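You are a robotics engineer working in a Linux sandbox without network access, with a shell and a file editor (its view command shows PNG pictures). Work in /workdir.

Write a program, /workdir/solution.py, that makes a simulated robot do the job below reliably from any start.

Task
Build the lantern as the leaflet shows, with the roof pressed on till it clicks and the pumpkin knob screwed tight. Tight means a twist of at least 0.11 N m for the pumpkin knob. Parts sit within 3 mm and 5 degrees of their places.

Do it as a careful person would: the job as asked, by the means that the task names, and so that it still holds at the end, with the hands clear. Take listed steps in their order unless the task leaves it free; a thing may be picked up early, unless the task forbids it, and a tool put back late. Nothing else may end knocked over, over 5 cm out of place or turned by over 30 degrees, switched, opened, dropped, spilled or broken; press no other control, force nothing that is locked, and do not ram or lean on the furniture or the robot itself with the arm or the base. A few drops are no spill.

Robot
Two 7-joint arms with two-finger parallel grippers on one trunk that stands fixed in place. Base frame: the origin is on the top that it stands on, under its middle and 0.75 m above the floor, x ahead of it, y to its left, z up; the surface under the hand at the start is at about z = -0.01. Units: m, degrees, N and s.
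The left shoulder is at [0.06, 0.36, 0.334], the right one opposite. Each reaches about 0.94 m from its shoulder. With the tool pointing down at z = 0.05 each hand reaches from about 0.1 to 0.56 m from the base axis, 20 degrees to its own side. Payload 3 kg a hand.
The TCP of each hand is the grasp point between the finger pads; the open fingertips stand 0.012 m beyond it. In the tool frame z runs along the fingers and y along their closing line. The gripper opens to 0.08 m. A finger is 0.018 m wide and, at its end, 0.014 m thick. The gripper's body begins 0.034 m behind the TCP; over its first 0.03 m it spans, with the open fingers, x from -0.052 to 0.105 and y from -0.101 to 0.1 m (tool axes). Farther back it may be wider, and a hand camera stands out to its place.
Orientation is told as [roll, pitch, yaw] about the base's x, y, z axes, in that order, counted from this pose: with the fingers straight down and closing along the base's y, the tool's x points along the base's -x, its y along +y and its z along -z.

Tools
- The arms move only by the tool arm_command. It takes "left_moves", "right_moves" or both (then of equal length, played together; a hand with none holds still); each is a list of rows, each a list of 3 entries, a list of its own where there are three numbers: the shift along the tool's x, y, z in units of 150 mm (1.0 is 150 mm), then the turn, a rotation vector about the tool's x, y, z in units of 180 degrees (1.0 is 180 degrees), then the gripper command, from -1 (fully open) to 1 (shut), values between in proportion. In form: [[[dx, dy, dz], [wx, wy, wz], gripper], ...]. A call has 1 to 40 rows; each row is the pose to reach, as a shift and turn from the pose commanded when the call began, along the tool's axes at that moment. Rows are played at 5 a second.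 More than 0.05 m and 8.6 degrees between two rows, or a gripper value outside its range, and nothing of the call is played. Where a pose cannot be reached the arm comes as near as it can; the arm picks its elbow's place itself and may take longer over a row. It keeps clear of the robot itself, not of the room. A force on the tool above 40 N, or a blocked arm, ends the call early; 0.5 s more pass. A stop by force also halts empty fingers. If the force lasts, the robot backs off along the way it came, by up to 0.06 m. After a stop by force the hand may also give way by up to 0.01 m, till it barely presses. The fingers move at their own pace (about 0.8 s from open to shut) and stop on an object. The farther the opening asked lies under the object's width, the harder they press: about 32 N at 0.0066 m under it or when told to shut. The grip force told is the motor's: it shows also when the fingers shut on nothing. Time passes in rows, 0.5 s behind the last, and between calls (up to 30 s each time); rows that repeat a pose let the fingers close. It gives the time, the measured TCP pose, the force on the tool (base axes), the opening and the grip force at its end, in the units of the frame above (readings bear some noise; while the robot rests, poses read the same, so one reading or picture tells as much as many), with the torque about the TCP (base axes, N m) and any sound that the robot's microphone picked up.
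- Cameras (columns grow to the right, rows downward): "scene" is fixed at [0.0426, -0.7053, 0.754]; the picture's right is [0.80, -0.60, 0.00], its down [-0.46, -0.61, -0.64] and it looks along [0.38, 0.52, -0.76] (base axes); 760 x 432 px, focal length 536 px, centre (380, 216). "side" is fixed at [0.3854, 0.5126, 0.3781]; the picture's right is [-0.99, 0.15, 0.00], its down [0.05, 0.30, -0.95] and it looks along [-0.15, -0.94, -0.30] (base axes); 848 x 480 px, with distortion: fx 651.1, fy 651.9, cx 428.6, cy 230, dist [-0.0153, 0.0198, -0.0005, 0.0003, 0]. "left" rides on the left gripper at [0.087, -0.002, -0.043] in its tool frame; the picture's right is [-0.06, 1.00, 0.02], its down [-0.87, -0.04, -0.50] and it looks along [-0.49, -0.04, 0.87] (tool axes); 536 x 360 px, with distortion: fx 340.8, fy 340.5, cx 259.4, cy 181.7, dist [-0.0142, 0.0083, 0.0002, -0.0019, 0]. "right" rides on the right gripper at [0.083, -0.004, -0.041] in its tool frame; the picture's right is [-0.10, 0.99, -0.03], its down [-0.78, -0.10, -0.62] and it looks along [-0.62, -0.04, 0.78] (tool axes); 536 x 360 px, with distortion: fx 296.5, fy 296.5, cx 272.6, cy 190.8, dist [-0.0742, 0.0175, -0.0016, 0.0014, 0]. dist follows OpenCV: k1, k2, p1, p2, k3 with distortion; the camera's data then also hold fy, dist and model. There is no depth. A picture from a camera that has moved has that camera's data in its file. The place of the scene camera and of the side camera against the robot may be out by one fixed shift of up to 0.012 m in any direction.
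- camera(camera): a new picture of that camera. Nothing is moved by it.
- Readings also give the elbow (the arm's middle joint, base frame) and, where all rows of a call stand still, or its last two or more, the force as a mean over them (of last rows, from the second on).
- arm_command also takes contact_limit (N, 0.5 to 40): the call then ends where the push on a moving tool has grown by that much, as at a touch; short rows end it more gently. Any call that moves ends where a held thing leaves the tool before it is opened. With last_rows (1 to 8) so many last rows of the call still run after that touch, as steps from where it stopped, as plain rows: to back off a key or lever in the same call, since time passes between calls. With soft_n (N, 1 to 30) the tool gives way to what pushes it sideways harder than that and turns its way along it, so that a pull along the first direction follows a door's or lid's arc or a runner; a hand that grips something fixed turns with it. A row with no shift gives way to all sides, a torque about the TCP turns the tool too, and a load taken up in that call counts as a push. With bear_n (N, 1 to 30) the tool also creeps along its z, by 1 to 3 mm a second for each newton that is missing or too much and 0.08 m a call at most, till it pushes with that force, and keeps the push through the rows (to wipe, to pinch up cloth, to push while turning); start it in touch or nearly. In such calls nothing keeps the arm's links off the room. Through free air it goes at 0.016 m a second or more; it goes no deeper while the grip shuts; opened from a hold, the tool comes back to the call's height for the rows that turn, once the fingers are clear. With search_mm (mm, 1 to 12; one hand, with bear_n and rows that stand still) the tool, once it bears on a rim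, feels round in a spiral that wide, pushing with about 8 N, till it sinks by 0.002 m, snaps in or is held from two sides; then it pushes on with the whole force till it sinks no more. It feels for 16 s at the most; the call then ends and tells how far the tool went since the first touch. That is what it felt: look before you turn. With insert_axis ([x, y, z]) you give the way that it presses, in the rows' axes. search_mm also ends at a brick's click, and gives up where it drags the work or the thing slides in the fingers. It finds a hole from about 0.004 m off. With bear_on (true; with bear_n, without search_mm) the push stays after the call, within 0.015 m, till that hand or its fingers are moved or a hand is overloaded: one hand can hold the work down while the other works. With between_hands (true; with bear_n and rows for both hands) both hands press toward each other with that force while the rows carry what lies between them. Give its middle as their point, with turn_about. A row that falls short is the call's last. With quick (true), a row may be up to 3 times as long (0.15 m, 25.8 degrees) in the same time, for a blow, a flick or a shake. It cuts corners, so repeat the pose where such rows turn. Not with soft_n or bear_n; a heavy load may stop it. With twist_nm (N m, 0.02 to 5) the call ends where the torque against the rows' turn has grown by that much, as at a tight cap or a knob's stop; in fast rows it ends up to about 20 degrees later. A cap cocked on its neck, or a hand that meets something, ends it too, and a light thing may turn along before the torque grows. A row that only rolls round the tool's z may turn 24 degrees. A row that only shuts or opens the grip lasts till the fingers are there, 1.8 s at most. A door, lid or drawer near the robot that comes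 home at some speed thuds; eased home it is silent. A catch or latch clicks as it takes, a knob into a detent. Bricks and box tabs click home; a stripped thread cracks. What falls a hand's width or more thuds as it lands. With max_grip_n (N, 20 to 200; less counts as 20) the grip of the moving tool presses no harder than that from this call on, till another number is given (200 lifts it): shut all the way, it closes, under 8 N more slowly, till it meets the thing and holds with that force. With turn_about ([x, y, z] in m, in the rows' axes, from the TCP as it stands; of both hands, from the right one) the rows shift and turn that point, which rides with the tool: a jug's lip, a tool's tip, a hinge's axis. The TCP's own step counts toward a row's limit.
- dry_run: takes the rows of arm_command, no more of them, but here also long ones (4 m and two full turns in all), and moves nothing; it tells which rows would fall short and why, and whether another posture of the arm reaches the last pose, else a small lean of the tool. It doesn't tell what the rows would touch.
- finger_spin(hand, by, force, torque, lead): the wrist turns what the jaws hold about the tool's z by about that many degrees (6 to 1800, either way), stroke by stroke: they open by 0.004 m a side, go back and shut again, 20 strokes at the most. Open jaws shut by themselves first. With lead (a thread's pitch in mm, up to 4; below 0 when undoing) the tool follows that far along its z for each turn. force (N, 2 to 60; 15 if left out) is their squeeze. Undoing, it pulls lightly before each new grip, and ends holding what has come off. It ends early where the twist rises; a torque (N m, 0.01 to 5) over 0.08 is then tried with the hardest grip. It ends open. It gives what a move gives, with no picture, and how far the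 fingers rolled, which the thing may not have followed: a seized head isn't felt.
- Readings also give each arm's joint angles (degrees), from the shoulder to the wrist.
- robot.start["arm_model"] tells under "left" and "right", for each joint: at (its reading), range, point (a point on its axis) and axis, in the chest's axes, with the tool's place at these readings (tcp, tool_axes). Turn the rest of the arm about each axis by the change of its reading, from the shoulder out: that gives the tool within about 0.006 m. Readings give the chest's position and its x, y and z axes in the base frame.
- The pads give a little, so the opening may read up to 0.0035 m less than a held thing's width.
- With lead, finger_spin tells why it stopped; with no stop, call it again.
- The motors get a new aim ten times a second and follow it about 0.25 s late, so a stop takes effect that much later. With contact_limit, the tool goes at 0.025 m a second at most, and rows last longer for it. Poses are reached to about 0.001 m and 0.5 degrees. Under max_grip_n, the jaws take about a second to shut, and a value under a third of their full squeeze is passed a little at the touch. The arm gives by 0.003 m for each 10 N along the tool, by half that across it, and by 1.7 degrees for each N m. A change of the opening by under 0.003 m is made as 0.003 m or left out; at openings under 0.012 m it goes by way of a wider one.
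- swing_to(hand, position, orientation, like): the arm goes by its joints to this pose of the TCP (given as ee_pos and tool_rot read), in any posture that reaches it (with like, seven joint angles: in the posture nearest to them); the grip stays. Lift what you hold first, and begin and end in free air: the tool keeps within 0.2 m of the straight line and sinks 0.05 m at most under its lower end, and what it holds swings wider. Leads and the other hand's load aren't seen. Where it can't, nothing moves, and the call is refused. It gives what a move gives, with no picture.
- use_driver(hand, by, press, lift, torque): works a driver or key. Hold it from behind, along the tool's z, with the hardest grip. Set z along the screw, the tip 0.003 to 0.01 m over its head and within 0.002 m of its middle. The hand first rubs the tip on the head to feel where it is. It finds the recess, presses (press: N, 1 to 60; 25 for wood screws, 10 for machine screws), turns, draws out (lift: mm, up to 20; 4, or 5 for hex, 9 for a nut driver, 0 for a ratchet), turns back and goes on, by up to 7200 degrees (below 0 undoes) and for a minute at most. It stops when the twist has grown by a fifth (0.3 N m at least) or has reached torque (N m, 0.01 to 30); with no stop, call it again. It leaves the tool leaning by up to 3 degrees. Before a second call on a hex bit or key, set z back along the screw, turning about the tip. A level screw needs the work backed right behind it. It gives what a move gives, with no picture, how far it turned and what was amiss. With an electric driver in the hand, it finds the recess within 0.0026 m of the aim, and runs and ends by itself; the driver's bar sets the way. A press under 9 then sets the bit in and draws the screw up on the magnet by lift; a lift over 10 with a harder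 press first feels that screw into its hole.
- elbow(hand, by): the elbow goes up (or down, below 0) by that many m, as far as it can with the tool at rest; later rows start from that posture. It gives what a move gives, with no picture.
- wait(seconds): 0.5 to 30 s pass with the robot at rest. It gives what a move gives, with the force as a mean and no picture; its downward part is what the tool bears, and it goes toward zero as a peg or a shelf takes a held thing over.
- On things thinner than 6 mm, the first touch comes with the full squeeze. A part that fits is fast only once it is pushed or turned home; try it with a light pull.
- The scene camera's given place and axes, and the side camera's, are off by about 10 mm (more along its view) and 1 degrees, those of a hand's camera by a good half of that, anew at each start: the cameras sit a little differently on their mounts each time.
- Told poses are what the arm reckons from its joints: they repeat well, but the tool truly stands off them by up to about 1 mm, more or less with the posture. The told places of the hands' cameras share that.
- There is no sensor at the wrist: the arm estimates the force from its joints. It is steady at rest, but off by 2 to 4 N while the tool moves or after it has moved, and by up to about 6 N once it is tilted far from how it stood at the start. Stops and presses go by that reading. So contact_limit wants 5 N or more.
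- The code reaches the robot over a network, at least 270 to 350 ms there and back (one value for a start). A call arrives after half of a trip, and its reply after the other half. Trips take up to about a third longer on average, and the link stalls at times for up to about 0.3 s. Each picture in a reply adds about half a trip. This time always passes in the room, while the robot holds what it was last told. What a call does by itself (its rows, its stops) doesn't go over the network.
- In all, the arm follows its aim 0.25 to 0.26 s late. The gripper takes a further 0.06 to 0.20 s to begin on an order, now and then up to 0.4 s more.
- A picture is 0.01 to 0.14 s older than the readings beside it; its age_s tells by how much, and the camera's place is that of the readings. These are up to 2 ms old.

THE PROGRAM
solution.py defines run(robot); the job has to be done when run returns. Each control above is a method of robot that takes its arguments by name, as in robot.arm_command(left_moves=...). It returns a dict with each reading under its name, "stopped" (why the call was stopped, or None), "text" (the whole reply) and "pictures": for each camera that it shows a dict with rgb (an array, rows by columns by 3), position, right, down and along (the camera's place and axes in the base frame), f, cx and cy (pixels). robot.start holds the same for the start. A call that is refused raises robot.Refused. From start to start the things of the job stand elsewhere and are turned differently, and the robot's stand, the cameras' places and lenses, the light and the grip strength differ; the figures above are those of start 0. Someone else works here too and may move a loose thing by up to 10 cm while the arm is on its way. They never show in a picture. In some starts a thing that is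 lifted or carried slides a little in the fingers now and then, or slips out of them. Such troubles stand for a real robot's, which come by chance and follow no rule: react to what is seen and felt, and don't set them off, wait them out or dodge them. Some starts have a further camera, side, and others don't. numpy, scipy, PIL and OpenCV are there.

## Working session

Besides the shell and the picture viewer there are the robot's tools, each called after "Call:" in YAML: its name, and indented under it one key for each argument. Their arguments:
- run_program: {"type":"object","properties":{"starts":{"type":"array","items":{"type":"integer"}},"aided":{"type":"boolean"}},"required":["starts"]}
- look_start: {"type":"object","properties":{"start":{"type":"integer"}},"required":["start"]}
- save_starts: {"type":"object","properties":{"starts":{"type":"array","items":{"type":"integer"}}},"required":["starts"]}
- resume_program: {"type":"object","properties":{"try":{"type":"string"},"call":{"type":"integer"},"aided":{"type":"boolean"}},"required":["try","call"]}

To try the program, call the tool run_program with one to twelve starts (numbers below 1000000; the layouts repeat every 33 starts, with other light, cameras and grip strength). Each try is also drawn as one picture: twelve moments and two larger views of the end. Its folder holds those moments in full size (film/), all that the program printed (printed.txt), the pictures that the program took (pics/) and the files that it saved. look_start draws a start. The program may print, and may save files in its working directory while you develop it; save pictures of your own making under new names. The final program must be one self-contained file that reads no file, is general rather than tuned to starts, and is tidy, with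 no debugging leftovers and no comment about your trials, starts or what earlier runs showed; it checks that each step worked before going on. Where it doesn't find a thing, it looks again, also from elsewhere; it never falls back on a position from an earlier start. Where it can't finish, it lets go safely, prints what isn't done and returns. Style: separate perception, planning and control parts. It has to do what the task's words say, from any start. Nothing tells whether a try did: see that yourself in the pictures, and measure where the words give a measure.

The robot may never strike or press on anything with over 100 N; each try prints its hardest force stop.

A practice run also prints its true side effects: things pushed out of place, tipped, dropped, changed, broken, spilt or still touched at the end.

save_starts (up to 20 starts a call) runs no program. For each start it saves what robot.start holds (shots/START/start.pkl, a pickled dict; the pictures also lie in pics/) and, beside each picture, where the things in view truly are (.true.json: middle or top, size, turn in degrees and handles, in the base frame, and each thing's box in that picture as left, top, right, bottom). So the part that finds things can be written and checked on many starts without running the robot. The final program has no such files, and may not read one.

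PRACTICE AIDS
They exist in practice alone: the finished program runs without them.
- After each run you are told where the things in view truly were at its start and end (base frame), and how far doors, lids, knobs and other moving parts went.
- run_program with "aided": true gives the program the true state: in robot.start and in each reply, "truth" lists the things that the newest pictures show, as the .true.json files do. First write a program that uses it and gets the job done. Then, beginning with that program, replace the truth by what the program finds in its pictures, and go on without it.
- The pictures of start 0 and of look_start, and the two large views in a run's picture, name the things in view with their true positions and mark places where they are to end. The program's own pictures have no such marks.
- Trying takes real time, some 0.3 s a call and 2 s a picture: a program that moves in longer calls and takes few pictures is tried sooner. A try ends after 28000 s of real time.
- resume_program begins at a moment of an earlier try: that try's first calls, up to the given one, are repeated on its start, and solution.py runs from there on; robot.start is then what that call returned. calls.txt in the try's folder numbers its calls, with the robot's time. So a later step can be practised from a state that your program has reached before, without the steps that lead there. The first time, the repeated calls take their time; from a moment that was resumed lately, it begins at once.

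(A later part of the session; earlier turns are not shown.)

Call:
run_program:
  starts: [43,76,142,49,82,115,53,86,119,6,72,70]
  aided: true

```text
start 43: the program ran to its end; ended at 1342 s after 796 calls; force stops 0; side effects: none; picture: runs/041_start43/film.png
truly, at the start (base frame, m): lantern frame middle [0.357, -0.206, 0.036], turned -120.0 degrees; battery candle middle [0.125, -0.452, 0.026], turned -62.0 degrees; orange pane middle [0.341, -0.033, 0.035], turned 87.0 degrees; green pane middle [0.433, -0.038, 0.035], turned -93.0 degrees; purple pane middle [0.392, -0.036, 0.035], turned 87.0 degrees; yellow pane middle [0.295, -0.031, 0.035], turned -93.0 degrees; lantern roof middle [0.347, -0.378, 0.021], turned 101.0 degrees; pumpkin knob middle [0.184, -0.254, 0.005], turned -102.0 degrees; lantern leaflet middle [0.584, -0.275, 0.123], turned -88.0 degrees; thumb knob middle [0.377, 0.14, 0.01], turned 112.0 degrees; pane holder middle [0.366, -0.034, -0.001], turned -93.0 degrees; sweet dish middle [0.429, 0.213, 0.005], turned 93.0 degrees; green spider leg middle [0.329, 0.166, 0.023], turned -87.0 degrees; skeleton arm middle [0.268, -0.571, 0.086], turned -87.0 degrees; green spider leg middle [0.287, 0.164, 0.023], turned -87.0 degrees; spider leaflet middle [0.58, 0.391, 0.123], turned -87.0 degrees
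truly, at the end (base frame, m): lantern frame middle [0.358, -0.206, 0.036], turned -125.0 degrees; battery candle middle [0.357, -0.206, 0.04], turned -109.0 degrees; orange pane middle [0.331, -0.246, 0.043], turned 145.0 degrees; green pane middle [0.398, -0.233, 0.043], turned -125.0 degrees; purple pane middle [0.384, -0.166, 0.043], turned 145.0 degrees; yellow pane middle [0.318, -0.179, 0.043], turned -125.0 degrees; lantern roof middle [0.358, -0.206, 0.106], turned 55.0 degrees; pumpkin knob middle [0.358, -0.206, 0.143], turned -17.0 degrees; lantern leaflet middle [0.584, -0.275, 0.123], turned -88.0 degrees; pane holder middle [0.366, -0.034, -0.001], turned -93.0 degrees; green spider leg middle [0.246, 0.162, 0.023], turned -87.0 degrees; thumb knob middle [0.377, 0.14, 0.01], turned 112.0 degrees; skeleton arm middle [0.268, -0.571, 0.086], turned -87.0 degrees; green spider leg middle [0.287, 0.164, 0.023], turned -87.0 degrees; skeleton arm middle [0.224, -0.573, 0.086], turned -87.0 degrees; green spider leg middle [0.329, 0.166, 0.023], turned -87.0 degrees

start 76: the program ran to its end; ended at 1411 s after 821 calls; force stops 0; side effects: none; picture: runs/041_start76/film.png
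truly, at the start (base frame, m): lantern frame middle [0.357, -0.206, 0.041], turned -120.0 degrees; battery candle middle [0.125, -0.452, 0.03], turned -62.0 degrees; orange pane middle [0.341, -0.033, 0.039], turned 87.0 degrees; green pane middle [0.433, -0.038, 0.039], turned -93.0 degrees; purple pane middle [0.392, -0.036, 0.039], turned 87.0 degrees; yellow pane middle [0.295, -0.031, 0.039], turned -93.0 degrees; lantern roof middle [0.347, -0.378, 0.026], turned 101.0 degrees; pumpkin knob middle [0.184, -0.254, 0.009], turned -102.0 degrees; lantern leaflet middle [0.584, -0.275, 0.127], turned -88.0 degrees; pane holder middle [0.366, -0.034, 0.004], turned -93.0 degrees; thumb knob middle [0.377, 0.14, 0.014], turned 112.0 degrees; skeleton arm middle [0.268, -0.571, 0.09], turned -87.0 degrees; sweet dish middle [0.429, 0.213, 0.009], turned 93.0 degrees; green spider leg middle [0.329, 0.166, 0.027], turned -87.0 degrees; skeleton arm middle [0.224, -0.573, 0.09], turned -87.0 degrees
truly, at the end (base frame, m): lantern frame middle [0.357, -0.206, 0.041], turned -125.0 degrees; battery candle middle [0.357, -0.207, 0.044], turned 51.0 degrees; orange pane middle [0.33, -0.245, 0.047], turned 145.0 degrees; green pane middle [0.396, -0.233, 0.047], turned -125.0 degrees; purple pane middle [0.385, -0.166, 0.047], turned 145.0 degrees; yellow pane middle [0.318, -0.179, 0.047], turned -125.0 degrees; lantern roof middle [0.357, -0.206, 0.111], turned 55.0 degrees; pumpkin knob middle [0.357, -0.206, 0.147], turned -14.0 degrees; lantern leaflet middle [0.584, -0.275, 0.127], turned -88.0 degrees; pane holder middle [0.367, -0.034, 0.004], turned -93.0 degrees; green spider leg middle [0.204, 0.16, 0.027], turned -87.0 degrees; green spider leg middle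 [0.246, 0.162, 0.027], turned -87.0 degrees; green spider leg middle [0.287, 0.164, 0.027], turned -87.0 degrees; thumb knob middle [0.377, 0.14, 0.014], turned 112.0 degrees; skeleton arm middle [0.268, -0.572, 0.09], turned -87.0 degrees; green spider leg middle [0.329, 0.166, 0.027], turned -87.0 degrees

start 142: the program ran to its end; ended at 1527 s after 924 calls; force stops 0; side effects: none; picture: runs/041_start142/film.png
truly, at the start (base frame, m): lantern frame middle [0.357, -0.206, 0.045], turned -120.0 degrees; battery candle middle [0.125, -0.452, 0.035], turned -62.0 degrees; orange pane middle [0.341, -0.033, 0.044], turned 87.0 degrees; green pane middle [0.433, -0.038, 0.044], turned -93.0 degrees; purple pane middle [0.392, -0.036, 0.044], turned 87.0 degrees; yellow pane middle [0.295, -0.031, 0.044], turned -93.0 degrees; lantern roof middle [0.347, -0.378, 0.03], turned 101.0 degrees; pumpkin knob middle [0.184, -0.254, 0.014], turned -102.0 degrees; lantern leaflet middle [0.584, -0.275, 0.132], turned -88.0 degrees; pane holder middle [0.366, -0.034, 0.008], turned -93.0 degrees; thumb knob middle [0.377, 0.14, 0.019], turned 112.0 degrees; sweet dish middle [0.429, 0.213, 0.014], turned 93.0 degrees; skeleton arm middle [0.268, -0.571, 0.095], turned -87.0 degrees; green spider leg middle [0.329, 0.166, 0.032], turned -87.0 degrees; skeleton arm middle [0.224, -0.573, 0.095], turned -87.0 degrees; spider leaflet middle [0.58, 0.391, 0.132], turned -87.0 degrees
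truly, at the end (base frame, m): lantern frame middle [0.357, -0.206, 0.045], turned -124.0 degrees; battery candle middle [0.357, -0.206, 0.049], turned 0.0 degrees; orange pane middle [0.331, -0.246, 0.052], turned 147.0 degrees; green pane middle [0.398, -0.232, 0.052], turned -123.0 degrees; purple pane middle [0.383, -0.166, 0.052], turned 147.0 degrees; yellow pane middle [0.317, -0.18, 0.052], turned -123.0 degrees; lantern roof middle [0.357, -0.206, 0.116], turned 56.0 degrees; pumpkin knob middle [0.357, -0.206, 0.152], turned -2.0 degrees; lantern leaflet middle [0.584, -0.275, 0.132], turned -88.0 degrees; pane holder middle [0.366, -0.034, 0.008], turned -93.0 degrees; green spider leg middle [0.204, 0.16, 0.032], turned -87.0 degrees; green spider leg middle [0.246, 0.162, 0.032], turned -87.0 degrees; thumb knob middle [0.377, 0.14, 0.019], turned 112.0 degrees; skeleton arm middle [0.27, -0.574, 0.095], turned -87.0 degrees; green spider leg middle [0.287, 0.164, 0.032], turned -87.0 degrees; green spider leg middle [0.329, 0.166, 0.032], turned -87.0 degrees

start 49: the program ran to its end; ended at 2134 s after 1139 calls; force stops 0; side effects: none; picture: runs/041_start49/film.png
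truly, at the start (base frame, m): lantern frame middle [0.248, -0.222, 0.04], turned -66.0 degrees; battery candle middle [0.07, -0.231, 0.03], turned -66.0 degrees; orange pane middle [0.151, 0.012, 0.039], turned 83.0 degrees; green pane middle [0.197, 0.007, 0.039], turned -97.0 degrees; purple pane middle [0.288, -0.005, 0.039], turned -97.0 degrees; yellow pane middle [0.247, 0.0, 0.039], turned 83.0 degrees; lantern roof middle [0.307, -0.422, 0.025], turned -9.0 degrees; pumpkin knob middle [0.139, -0.474, 0.009], turned 54.0 degrees; lantern leaflet middle [0.524, -0.28, 0.127], turned -96.0 degrees; thumb knob middle [0.463, 0.047, 0.014], turned 72.0 degrees; skeleton arm middle [0.192, -0.564, 0.09], turned -96.0 degrees; skeleton leaflet middle [0.319, -0.76, 0.127], turned -104.0 degrees; skeleton arm middle [0.148, -0.56, 0.09], turned -96.0 degrees; green spider leg middle [0.365, 0.155, 0.027], turned -96.0 degrees
truly, at the end (base frame, m): lantern frame middle [0.248, -0.222, 0.04], turned -72.0 degrees; battery candle middle [0.248, -0.222, 0.044], turned -160.0 degrees; orange pane middle [0.202, -0.238, 0.047], turned -71.0 degrees; green pane middle [0.263, -0.268, 0.047], turned -161.0 degrees; purple pane middle [0.293, -0.206, 0.047], turned -71.0 degrees; yellow pane middle [0.232, -0.177, 0.047], turned 18.0 degrees; lantern roof middle [0.248, -0.222, 0.111], turned 108.0 degrees; pumpkin knob middle [0.248, -0.222, 0.147], turned -85.0 degrees; pane holder middle [0.26, -0.002, 0.003], turned -97.0 degrees; lantern leaflet middle [0.524, -0.28, 0.127], turned -96.0 degrees; skeleton arm middle [0.166, -0.573, 0.09], turned -99.0 degrees; skeleton leg middle [0.049, -0.534, 0.039], turned -99.0 degrees; thumb knob middle [0.463, 0.047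, 0.014], turned 72.0 degrees; limb holder middle [0.12, -0.57, 0.029], turned -99.0 degrees; green spider leg middle [0.281, 0.164, 0.027], turned -96.0 degrees; green spider leg middle [0.323, 0.16, 0.027], turned -96.0 degrees

start 82: the program ran to its end; ended at 2421 s after 1130 calls; force stops 1, the hardest at 54 N; side effects: none; picture: runs/041_start82/film.png
truly, at the start (base frame, m): lantern frame middle [0.248, -0.222, 0.041], turned -66.0 degrees; battery candle middle [0.07, -0.231, 0.031], turned -66.0 degrees; orange pane middle [0.151, 0.012, 0.04], turned 83.0 degrees; green pane middle [0.197, 0.007, 0.04], turned -97.0 degrees; purple pane middle [0.288, -0.005, 0.04], turned -97.0 degrees; yellow pane middle [0.247, 0.0, 0.04], turned 83.0 degrees; lantern roof middle [0.307, -0.422, 0.026], turned -9.0 degrees; pumpkin knob middle [0.139, -0.474, 0.01], turned 54.0 degrees; lantern leaflet middle [0.524, -0.28, 0.128], turned -96.0 degrees; skeleton arm middle [0.192, -0.564, 0.091], turned -96.0 degrees; skeleton arm middle [0.148, -0.56, 0.091], turned -96.0 degrees; thumb knob middle [0.463, 0.047, 0.015], turned 72.0 degrees; limb holder middle [0.147, -0.564, 0.03], turned -96.0 degrees; skeleton leg middle [0.074, -0.532, 0.04], turned -96.0 degrees; skeleton leaflet middle [0.319, -0.76, 0.128], turned -104.0 degrees; skeleton leg middle [0.068, -0.579, 0.04], turned -96.0 degrees
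truly, at the end (base frame, m): lantern frame middle [0.248, -0.222, 0.041], turned -66.0 degrees; battery candle middle [0.247, -0.223, 0.045], turned -116.0 degrees; orange pane middle [0.204, -0.242, 0.048], turned -66.0 degrees; green pane middle [0.267, -0.266, 0.048], turned -156.0 degrees; purple pane middle [0.292, -0.203, 0.048], turned -66.0 degrees; yellow pane middle [0.228, -0.179, 0.048], turned 24.0 degrees; lantern roof middle [0.248, -0.222, 0.112], turned 114.0 degrees; pumpkin knob middle [0.359, -0.132, 0.008], turned 167.0 degrees; pane holder middle [0.263, -0.005, 0.004], turned -100.0 degrees; thumb knob middle [0.463, 0.047, 0.015], turned 72.0 degrees; lantern leaflet middle [0.524, -0.28, 0.128], turned -96.0 degrees; green spider leg middle [0.365, 0.155, 0.028], turned -96.0 degrees; green spider leg middle [0.323, 0.16, 0.028], turned -96.0 degrees; green spider leg middle [0.281, 0.164, 0.028], turned -96.0 degrees; green spider leg middle [0.239, 0.169, 0.028], turned -96.0 degrees; green leg holder middle [0.305, 0.19, 0.008], turned -96.0 degrees

start 115: the program ran to its end; ended at 3014 s after 1293 calls; force stops 0; side effects: bones holder was pushed out of place; bones leg was pushed out of place; bones leg was pushed out of place; picture: runs/041_start115/film.png
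truly, at the start (base frame, m): lantern frame middle [0.248, -0.222, 0.044], turned -66.0 degrees; battery candle middle [0.07, -0.231, 0.033], turned -66.0 degrees; orange pane middle [0.151, 0.012, 0.042], turned 83.0 degrees; green pane middle [0.197, 0.007, 0.042], turned -97.0 degrees; purple pane middle [0.288, -0.005, 0.042], turned -97.0 degrees; yellow pane middle [0.247, 0.0, 0.042], turned 83.0 degrees; lantern roof middle [0.307, -0.422, 0.029], turned -9.0 degrees; pumpkin knob middle [0.139, -0.474, 0.012], turned 54.0 degrees; skeleton arm middle [0.192, -0.564, 0.093], turned -96.0 degrees; skeleton arm middle [0.148, -0.56, 0.093], turned -96.0 degrees; thumb knob middle [0.463, 0.047, 0.017], turned 72.0 degrees; lantern leaflet middle [0.524, -0.28, 0.13], turned -96.0 degrees; limb holder middle [0.147, -0.564, 0.033], turned -96.0 degrees; skeleton leg middle [0.074, -0.532, 0.042], turned -96.0 degrees; skeleton leaflet middle [0.319, -0.76, 0.13], turned -104.0 degrees; skeleton leg middle [0.068, -0.579, 0.042], turned -96.0 degrees
truly, at the end (base frame, m): lantern frame middle [0.248, -0.222, 0.044], turned -66.0 degrees; battery candle middle [0.248, -0.222, 0.047], turned -162.0 degrees; orange pane middle [0.204, -0.242, 0.05], turned -66.0 degrees; green pane middle [0.267, -0.267, 0.05], turned -156.0 degrees; purple pane middle [0.292, -0.203, 0.05], turned -66.0 degrees; yellow pane middle [0.229, -0.179, 0.05], turned 24.0 degrees; lantern roof middle [0.248, -0.222, 0.114], turned 24.0 degrees; pumpkin knob middle [0.18, -0.462, 0.01], turned 150.0 degrees; skeleton arm middle [0.126, -0.56, 0.093], turned -102.0 degrees; skeleton arm middle [0.085, -0.551, 0.093], turned -102.0 degrees; limb holder middle [0.083, -0.555,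 0.033], turned -102.0 degrees; skeleton leg middle [0.013, -0.515, 0.042], turned -102.0 degrees; skeleton leg middle [0.003, -0.562, 0.042], turned -102.0 degrees; skull middle [-0.054, -0.516, 0.021], turned -106.0 degrees; skeleton leaflet middle [0.319, -0.76, 0.13], turned -104.0 degrees; lantern leaflet middle [0.524, -0.28, 0.13], turned -96.0 degrees

start 53: the program ran to its end; ended at 1602 s after 917 calls; force stops 0; side effects: none; picture: runs/041_start53/film.png
truly, at the start (base frame, m): lantern frame middle [0.301, -0.258, 0.044], turned -101.0 degrees; battery candle middle [0.266, -0.371, 0.034], turned 13.0 degrees; orange pane middle [0.159, -0.047, 0.043], turned 76.0 degrees; green pane middle [0.293, -0.08, 0.043], turned -104.0 degrees; purple pane middle [0.204, -0.058, 0.043], turned -104.0 degrees; yellow pane middle [0.253, -0.07, 0.043], turned 76.0 degrees; lantern roof middle [0.292, -0.474, 0.029], turned -86.0 degrees; pumpkin knob middle [0.077, -0.473, 0.013], turned -33.0 degrees; lantern leaflet middle [0.559, -0.286, 0.131], turned -89.0 degrees; skeleton arm middle [0.266, -0.631, 0.094], turned -83.0 degrees; skeleton leaflet middle [0.483, -0.738, 0.131], turned -97.0 degrees; skeleton arm middle [0.223, -0.636, 0.094], turned -83.0 degrees; limb holder middle [0.223, -0.64, 0.033], turned -83.0 degrees; thumb knob middle [0.317, 0.028, 0.018], turned 137.0 degrees; skeleton leg middle [0.144, -0.626, 0.043], turned -83.0 degrees; skeleton leg middle [0.149, -0.673, 0.043], turned -83.0 degrees
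truly, at the end (base frame, m): lantern frame middle [0.301, -0.258, 0.044], turned -114.0 degrees; battery candle middle [0.301, -0.258, 0.048], turned 4.0 degrees; orange pane middle [0.282, -0.302, 0.051], turned 156.0 degrees; green pane middle [0.346, -0.277, 0.051], turned -114.0 degrees; purple pane middle [0.321, -0.214, 0.051], turned 156.0 degrees; yellow pane middle [0.257, -0.238, 0.051], turned 66.0 degrees; lantern roof middle [0.301, -0.258, 0.114], turned -24.0 degrees; pumpkin knob middle [0.301, -0.258, 0.151], turned 24.0 degrees; pane holder middle [0.267, -0.073, 0.007], turned -103.0 degrees; lantern leaflet middle [0.559, -0.286, 0.131], turned -89.0 degrees; green spider leg middle [0.149, 0.094, 0.031], turned -83.0 degrees; thumb knob middle [0.317, 0.028, 0.018], turned 137.0 degrees; green spider leg middle [0.191, 0.099, 0.031], turned -83.0 degrees; green spider leg middle [0.233, 0.104, 0.031], turned -83.0 degrees; green spider leg middle [0.274, 0.109, 0.031], turned -83.0 degrees; green leg holder middle [0.208, 0.129, 0.011], turned -83.0 degrees

start 86: the program ran to its end; ended at 1699 s after 863 calls; force stops 1, the hardest at 40 N; side effects: none; picture: runs/041_start86/film.png
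truly, at the start (base frame, m): lantern frame middle [0.301, -0.258, 0.04], turned -101.0 degrees; battery candle middle [0.266, -0.371, 0.03], turned 13.0 degrees; orange pane middle [0.159, -0.047, 0.039], turned 76.0 degrees; green pane middle [0.293, -0.08, 0.039], turned -104.0 degrees; purple pane middle [0.204, -0.058, 0.039], turned -104.0 degrees; yellow pane middle [0.253, -0.07, 0.039], turned 76.0 degrees; lantern roof middle [0.292, -0.474, 0.025], turned -86.0 degrees; pumpkin knob middle [0.077, -0.473, 0.009], turned -33.0 degrees; skeleton arm middle [0.266, -0.631, 0.09], turned -83.0 degrees; skeleton arm middle [0.223, -0.636, 0.09], turned -83.0 degrees; thumb knob middle [0.317, 0.028, 0.014], turned 137.0 degrees; lantern leaflet middle [0.559, -0.286, 0.127], turned -89.0 degrees; limb holder middle [0.223, -0.64, 0.029], turned -83.0 degrees; skeleton leg middle [0.144, -0.626, 0.039], turned -83.0 degrees; green spider leg middle [0.274, 0.109, 0.027], turned -83.0 degrees; skeleton leg middle [0.149, -0.673, 0.039], turned -83.0 degrees
truly, at the end (base frame, m): lantern frame middle [0.302, -0.258, 0.04], turned -108.0 degrees; battery candle middle [0.302, -0.259, 0.044], turned 9.0 degrees; orange pane middle [0.287, -0.304, 0.047], turned 162.0 degrees; green pane middle [0.348, -0.273, 0.047], turned -108.0 degrees; purple pane middle [0.316, -0.212, 0.047], turned 162.0 degrees; yellow pane middle [0.256, -0.244, 0.047], turned 72.0 degrees; lantern roof middle [0.302, -0.258, 0.11], turned -18.0 degrees; pumpkin knob middle [0.302, -0.258, 0.147], turned 20.0 degrees; pane holder middle [0.267, -0.074, 0.003], turned -104.0 degrees; lantern leaflet middle [0.559, -0.286, 0.127], turned -89.0 degrees; thumb knob middle [0.317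, 0.028, 0.014], turned 137.0 degrees; skeleton arm middle [0.266, -0.631, 0.09], turned -83.0 degrees; skeleton arm middle [0.223, -0.636, 0.09], turned -83.0 degrees; green spider leg middle [0.274, 0.109, 0.027], turned -83.0 degrees; green spider leg middle [0.233, 0.104, 0.027], turned -83.0 degrees; green spider leg middle [0.191, 0.099, 0.027], turned -83.0 degrees

start 119: the program ran to its end; ended at 1661 s after 895 calls; force stops 0; side effects: none; picture: runs/041_start119/film.png
truly, at the start (base frame, m): lantern frame middle [0.301, -0.258, 0.042], turned -101.0 degrees; battery candle middle [0.266, -0.371, 0.032], turned 13.0 degrees; orange pane middle [0.159, -0.047, 0.041], turned 76.0 degrees; green pane middle [0.293, -0.08, 0.041], turned -104.0 degrees; purple pane middle [0.204, -0.058, 0.041], turned -104.0 degrees; yellow pane middle [0.253, -0.07, 0.041], turned 76.0 degrees; lantern roof middle [0.292, -0.474, 0.027], turned -86.0 degrees; pumpkin knob middle [0.077, -0.473, 0.011], turned -33.0 degrees; lantern leaflet middle [0.559, -0.286, 0.129], turned -89.0 degrees; skeleton arm middle [0.266, -0.631, 0.092], turned -83.0 degrees; skeleton arm middle [0.223, -0.636, 0.092], turned -83.0 degrees; skeleton leaflet middle [0.483, -0.738, 0.129], turned -97.0 degrees; thumb knob middle [0.317, 0.028, 0.016], turned 137.0 degrees; limb holder middle [0.223, -0.64, 0.031], turned -83.0 degrees; sweet dish middle [0.37, 0.163, 0.011], turned 97.0 degrees; green spider leg middle [0.274, 0.109, 0.029], turned -83.0 degrees
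truly, at the end (base frame, m): lantern frame middle [0.301, -0.258, 0.042], turned -115.0 degrees; battery candle middle [0.301, -0.258, 0.046], turned 3.0 degrees; orange pane middle [0.281, -0.302, 0.049], turned 155.0 degrees; green pane middle [0.345, -0.278, 0.049], turned -115.0 degrees; purple pane middle [0.322, -0.214, 0.049], turned 155.0 degrees; yellow pane middle [0.258, -0.238, 0.049], turned 65.0 degrees; lantern roof middle [0.301, -0.258, 0.112], turned -25.0 degrees; pumpkin knob middle [0.301, -0.258, 0.149], turned -16.0 degrees; skeleton arm middle [0.266, -0.631, 0.092], turned -83.0 degrees; skeleton arm middle [0.223, -0.636, 0.092], turned -83.0 degrees; pane holder middle [0.266, -0.073, 0.005], turned -104.0 degrees; lantern leaflet middle [0.559, -0.286, 0.129], turned -89.0 degrees; limb holder middle [0.223, -0.64, 0.031], turned -83.0 degrees; skeleton leaflet middle [0.483, -0.738, 0.129], turned -97.0 degrees; skeleton leg middle [0.144, -0.626, 0.041], turned -83.0 degrees; thumb knob middle [0.317, 0.028, 0.016], turned 137.0 degrees

start 6: the program ran to its end; ended at 1296 s after 757 calls; force stops 0; side effects: none; picture: runs/041_start6/film.png
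truly, at the start (base frame, m): lantern frame middle [0.357, -0.325, 0.037], turned -130.0 degrees; battery candle middle [0.176, -0.439, 0.027], turned -105.0 degrees; orange pane middle [0.243, -0.536, 0.036], turned 87.0 degrees; green pane middle [0.339, -0.541, 0.036], turned 87.0 degrees; purple pane middle [0.289, -0.539, 0.036], turned -93.0 degrees; yellow pane middle [0.381, -0.544, 0.036], turned -93.0 degrees; lantern roof middle [0.297, -0.146, 0.022], turned -92.0 degrees; pumpkin knob middle [0.065, -0.478, 0.006], turned 48.0 degrees; skeleton arm middle [0.279, -0.69, 0.087], turned -86.0 degrees; pane holder middle [0.314, -0.54, 0.0], turned -93.0 degrees; thumb knob middle [0.424, -0.017, 0.011], turned 82.0 degrees; skeleton arm middle [0.235, -0.693, 0.087], turned -86.0 degrees; green spider leg middle [0.325, 0.048, 0.024], turned -86.0 degrees; sweet dish middle [0.424, 0.098, 0.006], turned 94.0 degrees; limb holder middle [0.235, -0.697, 0.026], turned -86.0 degrees; lantern leaflet middle [0.579, -0.281, 0.124], turned -94.0 degrees
truly, at the end (base frame, m): lantern frame middle [0.356, -0.325, 0.037], turned -134.0 degrees; battery candle middle [0.357, -0.325, 0.041], turned 108.0 degrees; orange pane middle [0.323, -0.36, 0.044], turned 136.0 degrees; green pane middle [0.391, -0.358, 0.044], turned -134.0 degrees; purple pane middle [0.39, -0.29, 0.044], turned -44.0 degrees; yellow pane middle [0.322, -0.292, 0.044], turned 46.0 degrees; lantern roof middle [0.356, -0.325, 0.108], turned -44.0 degrees; pumpkin knob middle [0.356, -0.325, 0.144], turned 144.0 degrees; lantern leaflet middle [0.579, -0.281, 0.124], turned -94.0 degrees; pane holder middle [0.314, -0.54, 0.0], turned -93.0 degrees; skeleton arm middle [0.279, -0.69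, 0.087], turned -86.0 degrees; skeleton arm middle [0.235, -0.693, 0.087], turned -86.0 degrees; thumb knob middle [0.424, -0.017, 0.011], turned 82.0 degrees; limb holder middle [0.235, -0.697, 0.026], turned -86.0 degrees; green spider leg middle [0.325, 0.048, 0.024], turned -86.0 degrees; green spider leg middle [0.283, 0.046, 0.024], turned -86.0 degrees

start 72: the program ran to its end; ended at 1413 s after 810 calls; force stops 0; side effects: none; picture: runs/041_start72/film.png
truly, at the start (base frame, m): lantern frame middle [0.357, -0.325, 0.038], turned -130.0 degrees; battery candle middle [0.176, -0.439, 0.027], turned -105.0 degrees; orange pane middle [0.243, -0.536, 0.036], turned 87.0 degrees; green pane middle [0.339, -0.541, 0.036], turned 87.0 degrees; purple pane middle [0.289, -0.539, 0.036], turned -93.0 degrees; yellow pane middle [0.381, -0.544, 0.036], turned -93.0 degrees; lantern roof middle [0.297, -0.146, 0.023], turned -92.0 degrees; pumpkin knob middle [0.065, -0.478, 0.006], turned 48.0 degrees; thumb knob middle [0.424, -0.017, 0.011], turned 82.0 degrees; lantern leaflet middle [0.579, -0.281, 0.124], turned -94.0 degrees; pane holder middle [0.314, -0.54, 0.001], turned -93.0 degrees; sweet dish middle [0.424, 0.098, 0.006], turned 94.0 degrees; green spider leg middle [0.325, 0.048, 0.024], turned -86.0 degrees; skeleton arm middle [0.279, -0.69, 0.087], turned -86.0 degrees; spider leaflet middle [0.559, 0.256, 0.124], turned -81.0 degrees; skeleton arm middle [0.235, -0.693, 0.087], turned -86.0 degrees
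truly, at the end (base frame, m): lantern frame middle [0.357, -0.325, 0.038], turned -135.0 degrees; battery candle middle [0.357, -0.325, 0.041], turned 164.0 degrees; orange pane middle [0.323, -0.36, 0.044], turned 135.0 degrees; green pane middle [0.391, -0.359, 0.044], turned -135.0 degrees; purple pane middle [0.39, -0.29, 0.044], turned -45.0 degrees; yellow pane middle [0.322, -0.292, 0.044], turned 45.0 degrees; lantern roof middle [0.357, -0.325, 0.108], turned -135.0 degrees; pumpkin knob middle [0.357, -0.325, 0.145], turned 139.0 degrees; lantern leaflet middle [0.579, -0.281, 0.124], turned -94.0 degrees; pane holder middle [0.315, -0.54, 0.001], turned -93.0 degrees; skeleton arm middle [0.279, -0.69, 0.087], turned -86.0 degrees; thumb knob middle [0.424, -0.017, 0.011], turned 82.0 degrees; skeleton arm middle [0.235, -0.693, 0.087], turned -86.0 degrees; limb holder middle [0.235, -0.697, 0.027], turned -86.0 degrees; green spider leg middle [0.325, 0.048, 0.024], turned -86.0 degrees; green spider leg middle [0.283, 0.046, 0.024], turned -86.0 degrees

start 70: the program ran to its end; ended at 1255 s after 748 calls; force stops 0; side effects: none; picture: runs/041_start70/film.png
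truly, at the start (base frame, m): lantern frame middle [0.303, -0.341, 0.04], turned 154.0 degrees; battery candle middle [0.123, -0.211, 0.03], turned -148.0 degrees; orange pane middle [0.38, -0.154, 0.039], turned 64.0 degrees; green pane middle [0.297, -0.114, 0.039], turned -116.0 degrees; purple pane middle [0.255, -0.094, 0.039], turned -116.0 degrees; yellow pane middle [0.342, -0.136, 0.039], turned 64.0 degrees; lantern roof middle [0.319, -0.567, 0.025], turned -111.0 degrees; pumpkin knob middle [0.117, -0.459, 0.009], turned 154.0 degrees; lantern leaflet middle [0.537, -0.37, 0.127], turned -90.0 degrees; thumb knob middle [0.463, -0.077, 0.014], turned 128.0 degrees; spider leaflet middle [0.62, 0.223, 0.127], turned -89.0 degrees; sweet dish middle [0.456, 0.093, 0.009], turned 94.0 degrees; green spider leg middle [0.355, 0.027, 0.027], turned -96.0 degrees; skeleton arm middle [0.179, -0.692, 0.09], turned -96.0 degrees; green spider leg middle [0.313, 0.031, 0.027], turned -96.0 degrees; skeleton arm middle [0.136, -0.688, 0.09], turned -96.0 degrees
truly, at the end (base frame, m): lantern frame middle [0.304, -0.341, 0.04], turned 142.0 degrees; battery candle middle [0.303, -0.341, 0.044], turned 98.0 degrees; orange pane middle [0.275, -0.38, 0.047], turned -37.0 degrees; green pane middle [0.342, -0.37, 0.047], turned -127.0 degrees; purple pane middle [0.333, -0.303, 0.047], turned -37.0 degrees; yellow pane middle [0.265, -0.312, 0.047], turned 52.0 degrees; lantern roof middle [0.304, -0.341, 0.11], turned -127.0 degrees; pumpkin knob middle [0.304, -0.341, 0.147], turned -139.0 degrees; skeleton arm middle [0.179, -0.692, 0.09], turned -96.0 degrees; skeleton arm middle [0.136, -0.688, 0.09], turned -96.0 degrees; lantern leaflet middle [0.537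, -0.37, 0.127], turned -90.0 degrees; limb holder middle [0.135, -0.691, 0.029], turned -96.0 degrees; pane holder middle [0.32, -0.125, 0.003], turned -116.0 degrees; skeleton leg middle [0.061, -0.659, 0.039], turned -96.0 degrees; skeleton leg middle [0.056, -0.707, 0.039], turned -96.0 degrees; skeleton leaflet middle [0.361, -0.863, 0.127], turned -121.0 degrees
```

```bash
cd /workdir && ./dg | cut -c1-1100
```

```text
start6 [candle@2] ref@81 [yellow@143] [purple@205] [green@262] [orange@318] [roof@374] ~'snap'}@427 [knob@433] ref@468 The lantern is built.@757
start43 [candle@2] !neither hand has room to get the candle to its seat@67 !neither hand has room to get the candle to its seat@67 !the right hand did not get hold of the candle@75 [yellow@193] [purple@250] [green@306] [orange@367] [roof@405] ~'snap'}@454 [knob@460] The lantern is built.@796
start49 [candle@2] ref@84 !the candle met something on the way to its seat@149 ref@153 [yellow@184] [purple@235] [green@281] [orange@324] [roof@416] <the held thing left the tool@453> SLIP roof [ 290. -401.   80.]@455 !the roof slipped out of the fingers@456 <the held thing left the tool@482> SLIP roof [ 298. -403.   80.]@484 !the roof slipped out of the fingers@485 <the held thing left the tool@512> !the left hand has lost its load@512 SLIP roof [ 298. -402.  150.]@514 !the roof slipped out of the fingers@515 ~'snap'}@592 [knob@598] !neither hand has room to get the knob to its seat@598 !neither hand has room to get the knob to its seat@598 !the right hand did not get hold of the knob@614 !neither hand has room to get the knob to its seat@666 !neither hand has room to get the knob to its seat@666 !neither hand has room to get the knob to its seat@731 !the right hand did not get hold of the knob@747 The lantern is built.@1139
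start53 [candle@2] [yellow@141] [purple@197] [green@258] [orange@307] !the orange pane met something on the way to its seat@352 !the orange pane met something on the way to its seat@362 !the orange pane met something on the way to its seat@370 [roof@458] ref@477 ~'snap'}@561 [knob@567] !neither hand has room to get the knob to its seat@567 !the right hand did not get hold of the knob@582 ref@639 The lantern is built.@917
start70 [candle@2] [yellow@109] [purple@171] [green@229] [orange@271] [roof@331] ref@353 ~'snap'}@432 [knob@438] The lantern is built.@748
start72 [candle@2] !the candle was not where it had been@80 [yellow@160] [purple@223] [green@283] [orange@332] [roof@391] ~'snap'}@452 [knob@458] ref@511 The lantern is built.@810
start76 [candle@2] !neither hand has room to get the candle to its seat@68 !neither hand has room to get the candle to its seat@68 !the candle was not where it had been@135 [yellow@198] [purple@243] [green@291] [orange@343] [roof@390] ~'snap'}@452 [knob@458] ref@464 The lantern is built.@821
start82 [candle@2] [yellow@147] [purple@207] [green@265] [orange@306] [roof@396] ~'snap'}@483 [knob@489] !neither hand has room to get the knob to its seat@489 !neither hand has room to get the knob to its seat@489 ref@494 !the right hand did not get hold of the knob@507 !neither hand has room to get the knob to its seat@557 !neither hand has room to get the knob to its seat@557 <the force on the tool passed@562> !a swing fell short: stopped (right hand): the force on the tool passed its limit at 54 N (the readings are fr@562 !the right hand did not get hold of the knob@573 !the right arm cannot go on from this posture@596 !the right hand did not get hold of the knob@611 !neither hand has room to get the knob to its seat@664 !neither hand has room to get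 the knob to its seat@664 !neither hand has room to get the knob to its seat@696 !neither hand has room to get the knob to its seat@696 !neither hand has room to get the knob to its seat@732 !neither hand has room to get the knob to its seat@732 !neither hand has room to get the knob to its seat@764 !neither hand has room to get the k
start86 [candle@2] [yellow@121] [purple@177] [green@218] [orange@276] !the orange pane was not where it had been@298 [roof@357] <the force on the tool passed@370> !the right hand did not get hold of the roof@372 ref@391 ~'snap'}@454 [knob@459] !neither hand has room to get the knob to its seat@459 !the right hand did not get hold of the knob@473 !the right hand did not get hold of the knob@500 !the right hand did not get hold of the knob@523 !the right hand did not get hold of the knob@546 !the right hand did not get hold of the knob@573 !the right hand did not get hold of the knob@599 The lantern is built.@863
start115 [candle@2] [yellow@109] [purple@166] [green@215] [orange@262] [roof@338] ~'snap'}@399 [knob@405] !neither hand has room to get the knob to its seat@405 !neither hand has room to get the knob to its seat@405 !neither hand has room to get the knob to its seat@473 !the right hand did not get hold of the knob@497 <the arm was blocked (forearm@527> !neither hand has room to get the knob to its seat@553 !neither hand has room to get the knob to its seat@553 !neither hand has room to get the knob to its seat@591 !neither hand has room to get the knob to its seat@591 ref@595 !the right hand did not get hold of the knob@641 !the right hand did not get hold of the knob@671 !the right hand did not get hold of the knob@700 !the right hand did not get hold of the knob@729 !the right hand did not get hold of the knob@757 !the right hand did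 not get hold of the knob@789 !the right hand did not get hold of the knob@818 !the right hand did not get hold of the knob@847 !the right hand did not get hold of the knob@878 !the right hand did not get hold of the knob@908 !the right hand did not get
start119 [candle@2] [yellow@111] [purple@173] [green@220] [orange@278] [roof@350] ref@364 !the frame was not where it had been@403 !the frame was not where it had been@421 ~'snap'}@457 [knob@462] !neither hand has room to get the knob to its seat@462 !the right hand did not get hold of the knob@476 !the right hand did not get hold of the knob@500 !the right hand did not get hold of the knob@526 !the right hand did not get hold of the knob@550 !the right hand did not get hold of the knob@577 ref@611 The lantern is built.@895
start142 [candle@2] !neither hand has room to get the candle to its seat@68 !neither hand has room to get the candle to its seat@68 !neither hand has room to get the candle to its seat@135 !the right hand did not get hold of the candle@144 !the right hand did not get hold of the candle@162 [yellow@282] [purple@334] [green@382] ref@398 [orange@453] [roof@500] ~'snap'}@561 [knob@567] ref@611 The lantern is built.@924
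```

```bash
cd /workdir && ./seg 41_86 459 475 'camera|wait|update'; echo; ./seg 41_86 590 630 'camera|wait|update|swing'; echo; ./seg 41_86 364 372 'camera|wait'
```

```text
seated roof [[0.13 -0.05 -0.27] [-0.04 -0.02 -0.42] [0.06 0.05 -0.53] [0.03 -0.12 -0.16]]
STEP knob at 459 cpu 141
PLAN knob [None None]
Setback: neither hand has room to get the knob to its seat
STEP knob at 459 cpu 204
PLAN knob [('right' 'knob' 6.7 30 [-1.0 -6.0 18.0] [0.1 0.7 -0.7] [-81 19 -5 -168 14 138 -15]) ('right' 'knob' 6.7 30 [-1.0 -6.0 18.0] [0.1 0.7 -0.7] [-81 19 -5 -168 14 138 -15])]
#460 go R [-0.0113 -0.7639 0.9046] [0.2 -40.0 -100.0] q [-104 -10 2 50 1 100 -1] F [-2.1 -0.2 -0.4] 0.18 g 0.043 0.1
#461 sw L [0.3802 -0.0738 0.3656] [-4.0 -7.2 -79.1] q [ 49 -5 2 121 8 60 -32] dq 3 F [1.5 -1.9 0.4] 0.02 g 0.0478 0.0
#462 sw L [0.4906 0.3605 0.5395] [-0.1 -4.9 0.1] q [ 0 -25 0 115 0 85 0] dq 0 F [0.7 -0.8 0.6] 0.09 g 0.0478 0.1
#463 sw R [0.0078 -0.8706 0.436] [8.5 6.5 -92.6] q [-94 -4 -4 107 8 85 -7] dq 1 F [0.6 0.4 -1.2] 0.04 g 0.043 0.1
#464 sw R [0.0813 -0.5158 0.1062] [22.4 52.0 -83.8] q [-87 2 -9 164 14 69 -13] dq 1 F [0.5 -0.3 -3.2] -0.04 g 0.043 0.0
#465 sw R [0.0684 -0.5412 0.0687] [11.7 47.5 -81.4] q [-84 8 -7 161 6 59 -10] dq 3 F [1.5 -1.4 -0.6] 0.15 g 0.043 0.1
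#468 dry_run right {}
#469 go R [0.0738 -0.5007 0.0324] [11.7 47.4 -81.5] q [-80 14 -8 166 11 48 -13] F [0.8 -0.8 -0.8] 0.06 g 0.043 0.1
#472 go R [0.0763 -0.4792 0.0137] [11.7 47.4 -81.5] q [-80 19 -6 168 15 42 -15] F [0.4 0.3 -1.0] -0.04 g 0.043 0.1 {'stopped': "stopped in row 7 (right hand): the force on the tool changed by as much as was asked; the commanded po
#473 go R [0.0702 -0.5243 0.0536] [11.7 47.4 -81.5] q [-79 11 -10 164 9 55 -12] F [0.6 0.6 -1.2] -0.07 g 0.043 0.1
Setback: the right hand did not get hold of the knob
STEP knob at 473 cpu 217
#474 go R [0.071 -0.5238 0.0932] [11.6 47.3 -81.5] q [-79 1 -12 165 6 62 -9] F [0.6 -0.3 -0.8] -0.08 g 0.043 0.1
#475 sw R [0.1012 -0.5891 0.2859] [3.6 47.5 -74.7] q [-77 -20 -3 147 -1 100 -3] dq 3 F [0.3 -0.1 -0.8] -0.11 g 0.043 0.0

#590 go R [0.0084 -0.5171 0.0891] [40.9 40.8 -91.7] q [-127 6 2 163 18 66 -33] F [0.9 -0.2 -2.8] 0.21 g 0.043 0.0
#594 dry_run right {}
#595 go R [0.0614 -0.5028 0.0303] [12.9 51.2 -103.2] q [-93 17 -8 164 21 52 -14] F [0.8 -1.0 -1.3] 0.2 g 0.043 0.1
#598 go R [0.0724 -0.4838 0.0134] [12.8 51.3 -103.3] q [-92 21 -6 166 26 47 -16] F [1.3 -1.1 -1.6] 0.11 g 0.043 0.1 {'stopped': "stopped in row 7 (right hand): the force on the tool changed by as much as was asked; the commanded p
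#599 go R [0.0488 -0.5246 0.0501] [12.9 51.3 -103.3] q [-92 14 -11 162 18 58 -12] F [0.7 0.2 -2.3] -0.05 g 0.043 0.0
Setback: the right hand did not get hold of the knob
STEP knob at 599 cpu 368
#600 go R [0.0484 -0.5249 0.0999] [12.8 51.2 -103.3] q [-92 2 -14 164 13 66 -7] F [0.9 -0.5 -2.4] -0.09 g 0.043 0.0
find knob [0.88 0.86 0.8 0.8 ]
find knob [0.86 0.85 0.77 0.76]
STEP knob at 612 cpu 371
PLAN knob [('right' 'knob' 19.7 30 [2.0 -9.0 18.0] [-0.1 0.7 -0.7] [-76 19 -6 -167 11 137 -15]) ('right' 'knob' 19.7 30 [2.0 -9.0 18.0] [-0.1 0.7 -0.7] [-76 19 -6 -167 11 137 -15])]
#613 go R [0.0083 -0.5166 0.0887] [41.0 40.6 -91.6] q [-128 6 3 163 18 65 -33] F [0.3 -0.1 -2.3] -0.01 g 0.043 0.1
#617 dry_run right {}
#618 go R [0.0778 -0.5051 0.0327] [11.8 47.4 -74.3] q [-74 15 -10 165 9 49 -14] F [1.7 -1.6 0.5] -0.05 g 0.043 0.1
#621 go R [0.0779 -0.4839 0.0136] [11.5 47.4 -74.5] q [-74 19 -8 167 12 43 -16] F [3.0 -0.8 3.6] 0.16 g 0.0428 0.0
#622 go R [0.0779 -0.4833 0.0129] [11.9 47.5 -74.7] q [-74 19 -8 167 12 43 -16] F [1.6 -0.1 -1.3] 0.04 g 0.0297 35.6
#623 go R [0.0779 -0.5356 0.0743] [11.9 47.4 -74.6] q [-73 7 -13 162 5 60 -11] F [1.1 -0.4 -2.5] -0.08 g 0.0297 36.0
STEP knob at 623 cpu 401
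#624 go R [0.0772 -0.5353 0.1844] [11.9 47.4 -74.7] q [-74 -17 -14 163 0 82 -6] F [2.3 -0.2 -1.6] 0.01 g 0.0297 36.1
#629 dry_run right {}

update frame=11/40~29 *roof=182/204~22
#365 dry_run right {}
#366 go R [0.3021 -0.4721 0.0691] [-0.1 20.0 4.3] q [-24 0 2 167 -17 32 -11] F [-0.6 -0.8 1.3] 0.05 g 0.0481 0.0
update *roof=206/233~18
#369 go R [0.2916 -0.4732 0.0407] [-0.1 20.0 4.3] q [-25 7 0 167 -23 26 -7] F [-0.1 -1.0 2.0] -0.01 g 0.0481 0.1
#370 go R [0.292 -0.4734 0.041] [-0.1 19.9 4.3] q [-25 7 0 167 -23 26 -7] F [0.6 -1.9 3.7] -0.07 g 0.0437 0.1 {'stopped': 'stopped in row 1 (right hand): the force on the tool passed its limit at 40 N (the readings are from after 
#371 go R [0.292 -0.4734 0.0409] [-0.1 19.9 4.3] q [-25 7 0 167 -23 26 -7] F [0.6 -2.0 1.3] -0.06 g 0.0476 0.1
#372 go R [0.3123 -0.4717 0.0971] [0.0 19.9 4.3] q [-23 -5 2 166 -13 38 -13] F [0.2 -0.1 -0.2] -0.08 g 0.0476 0.2
Setback: the right hand did not get hold of the roof
STEP roof at 372 cpu 106
```

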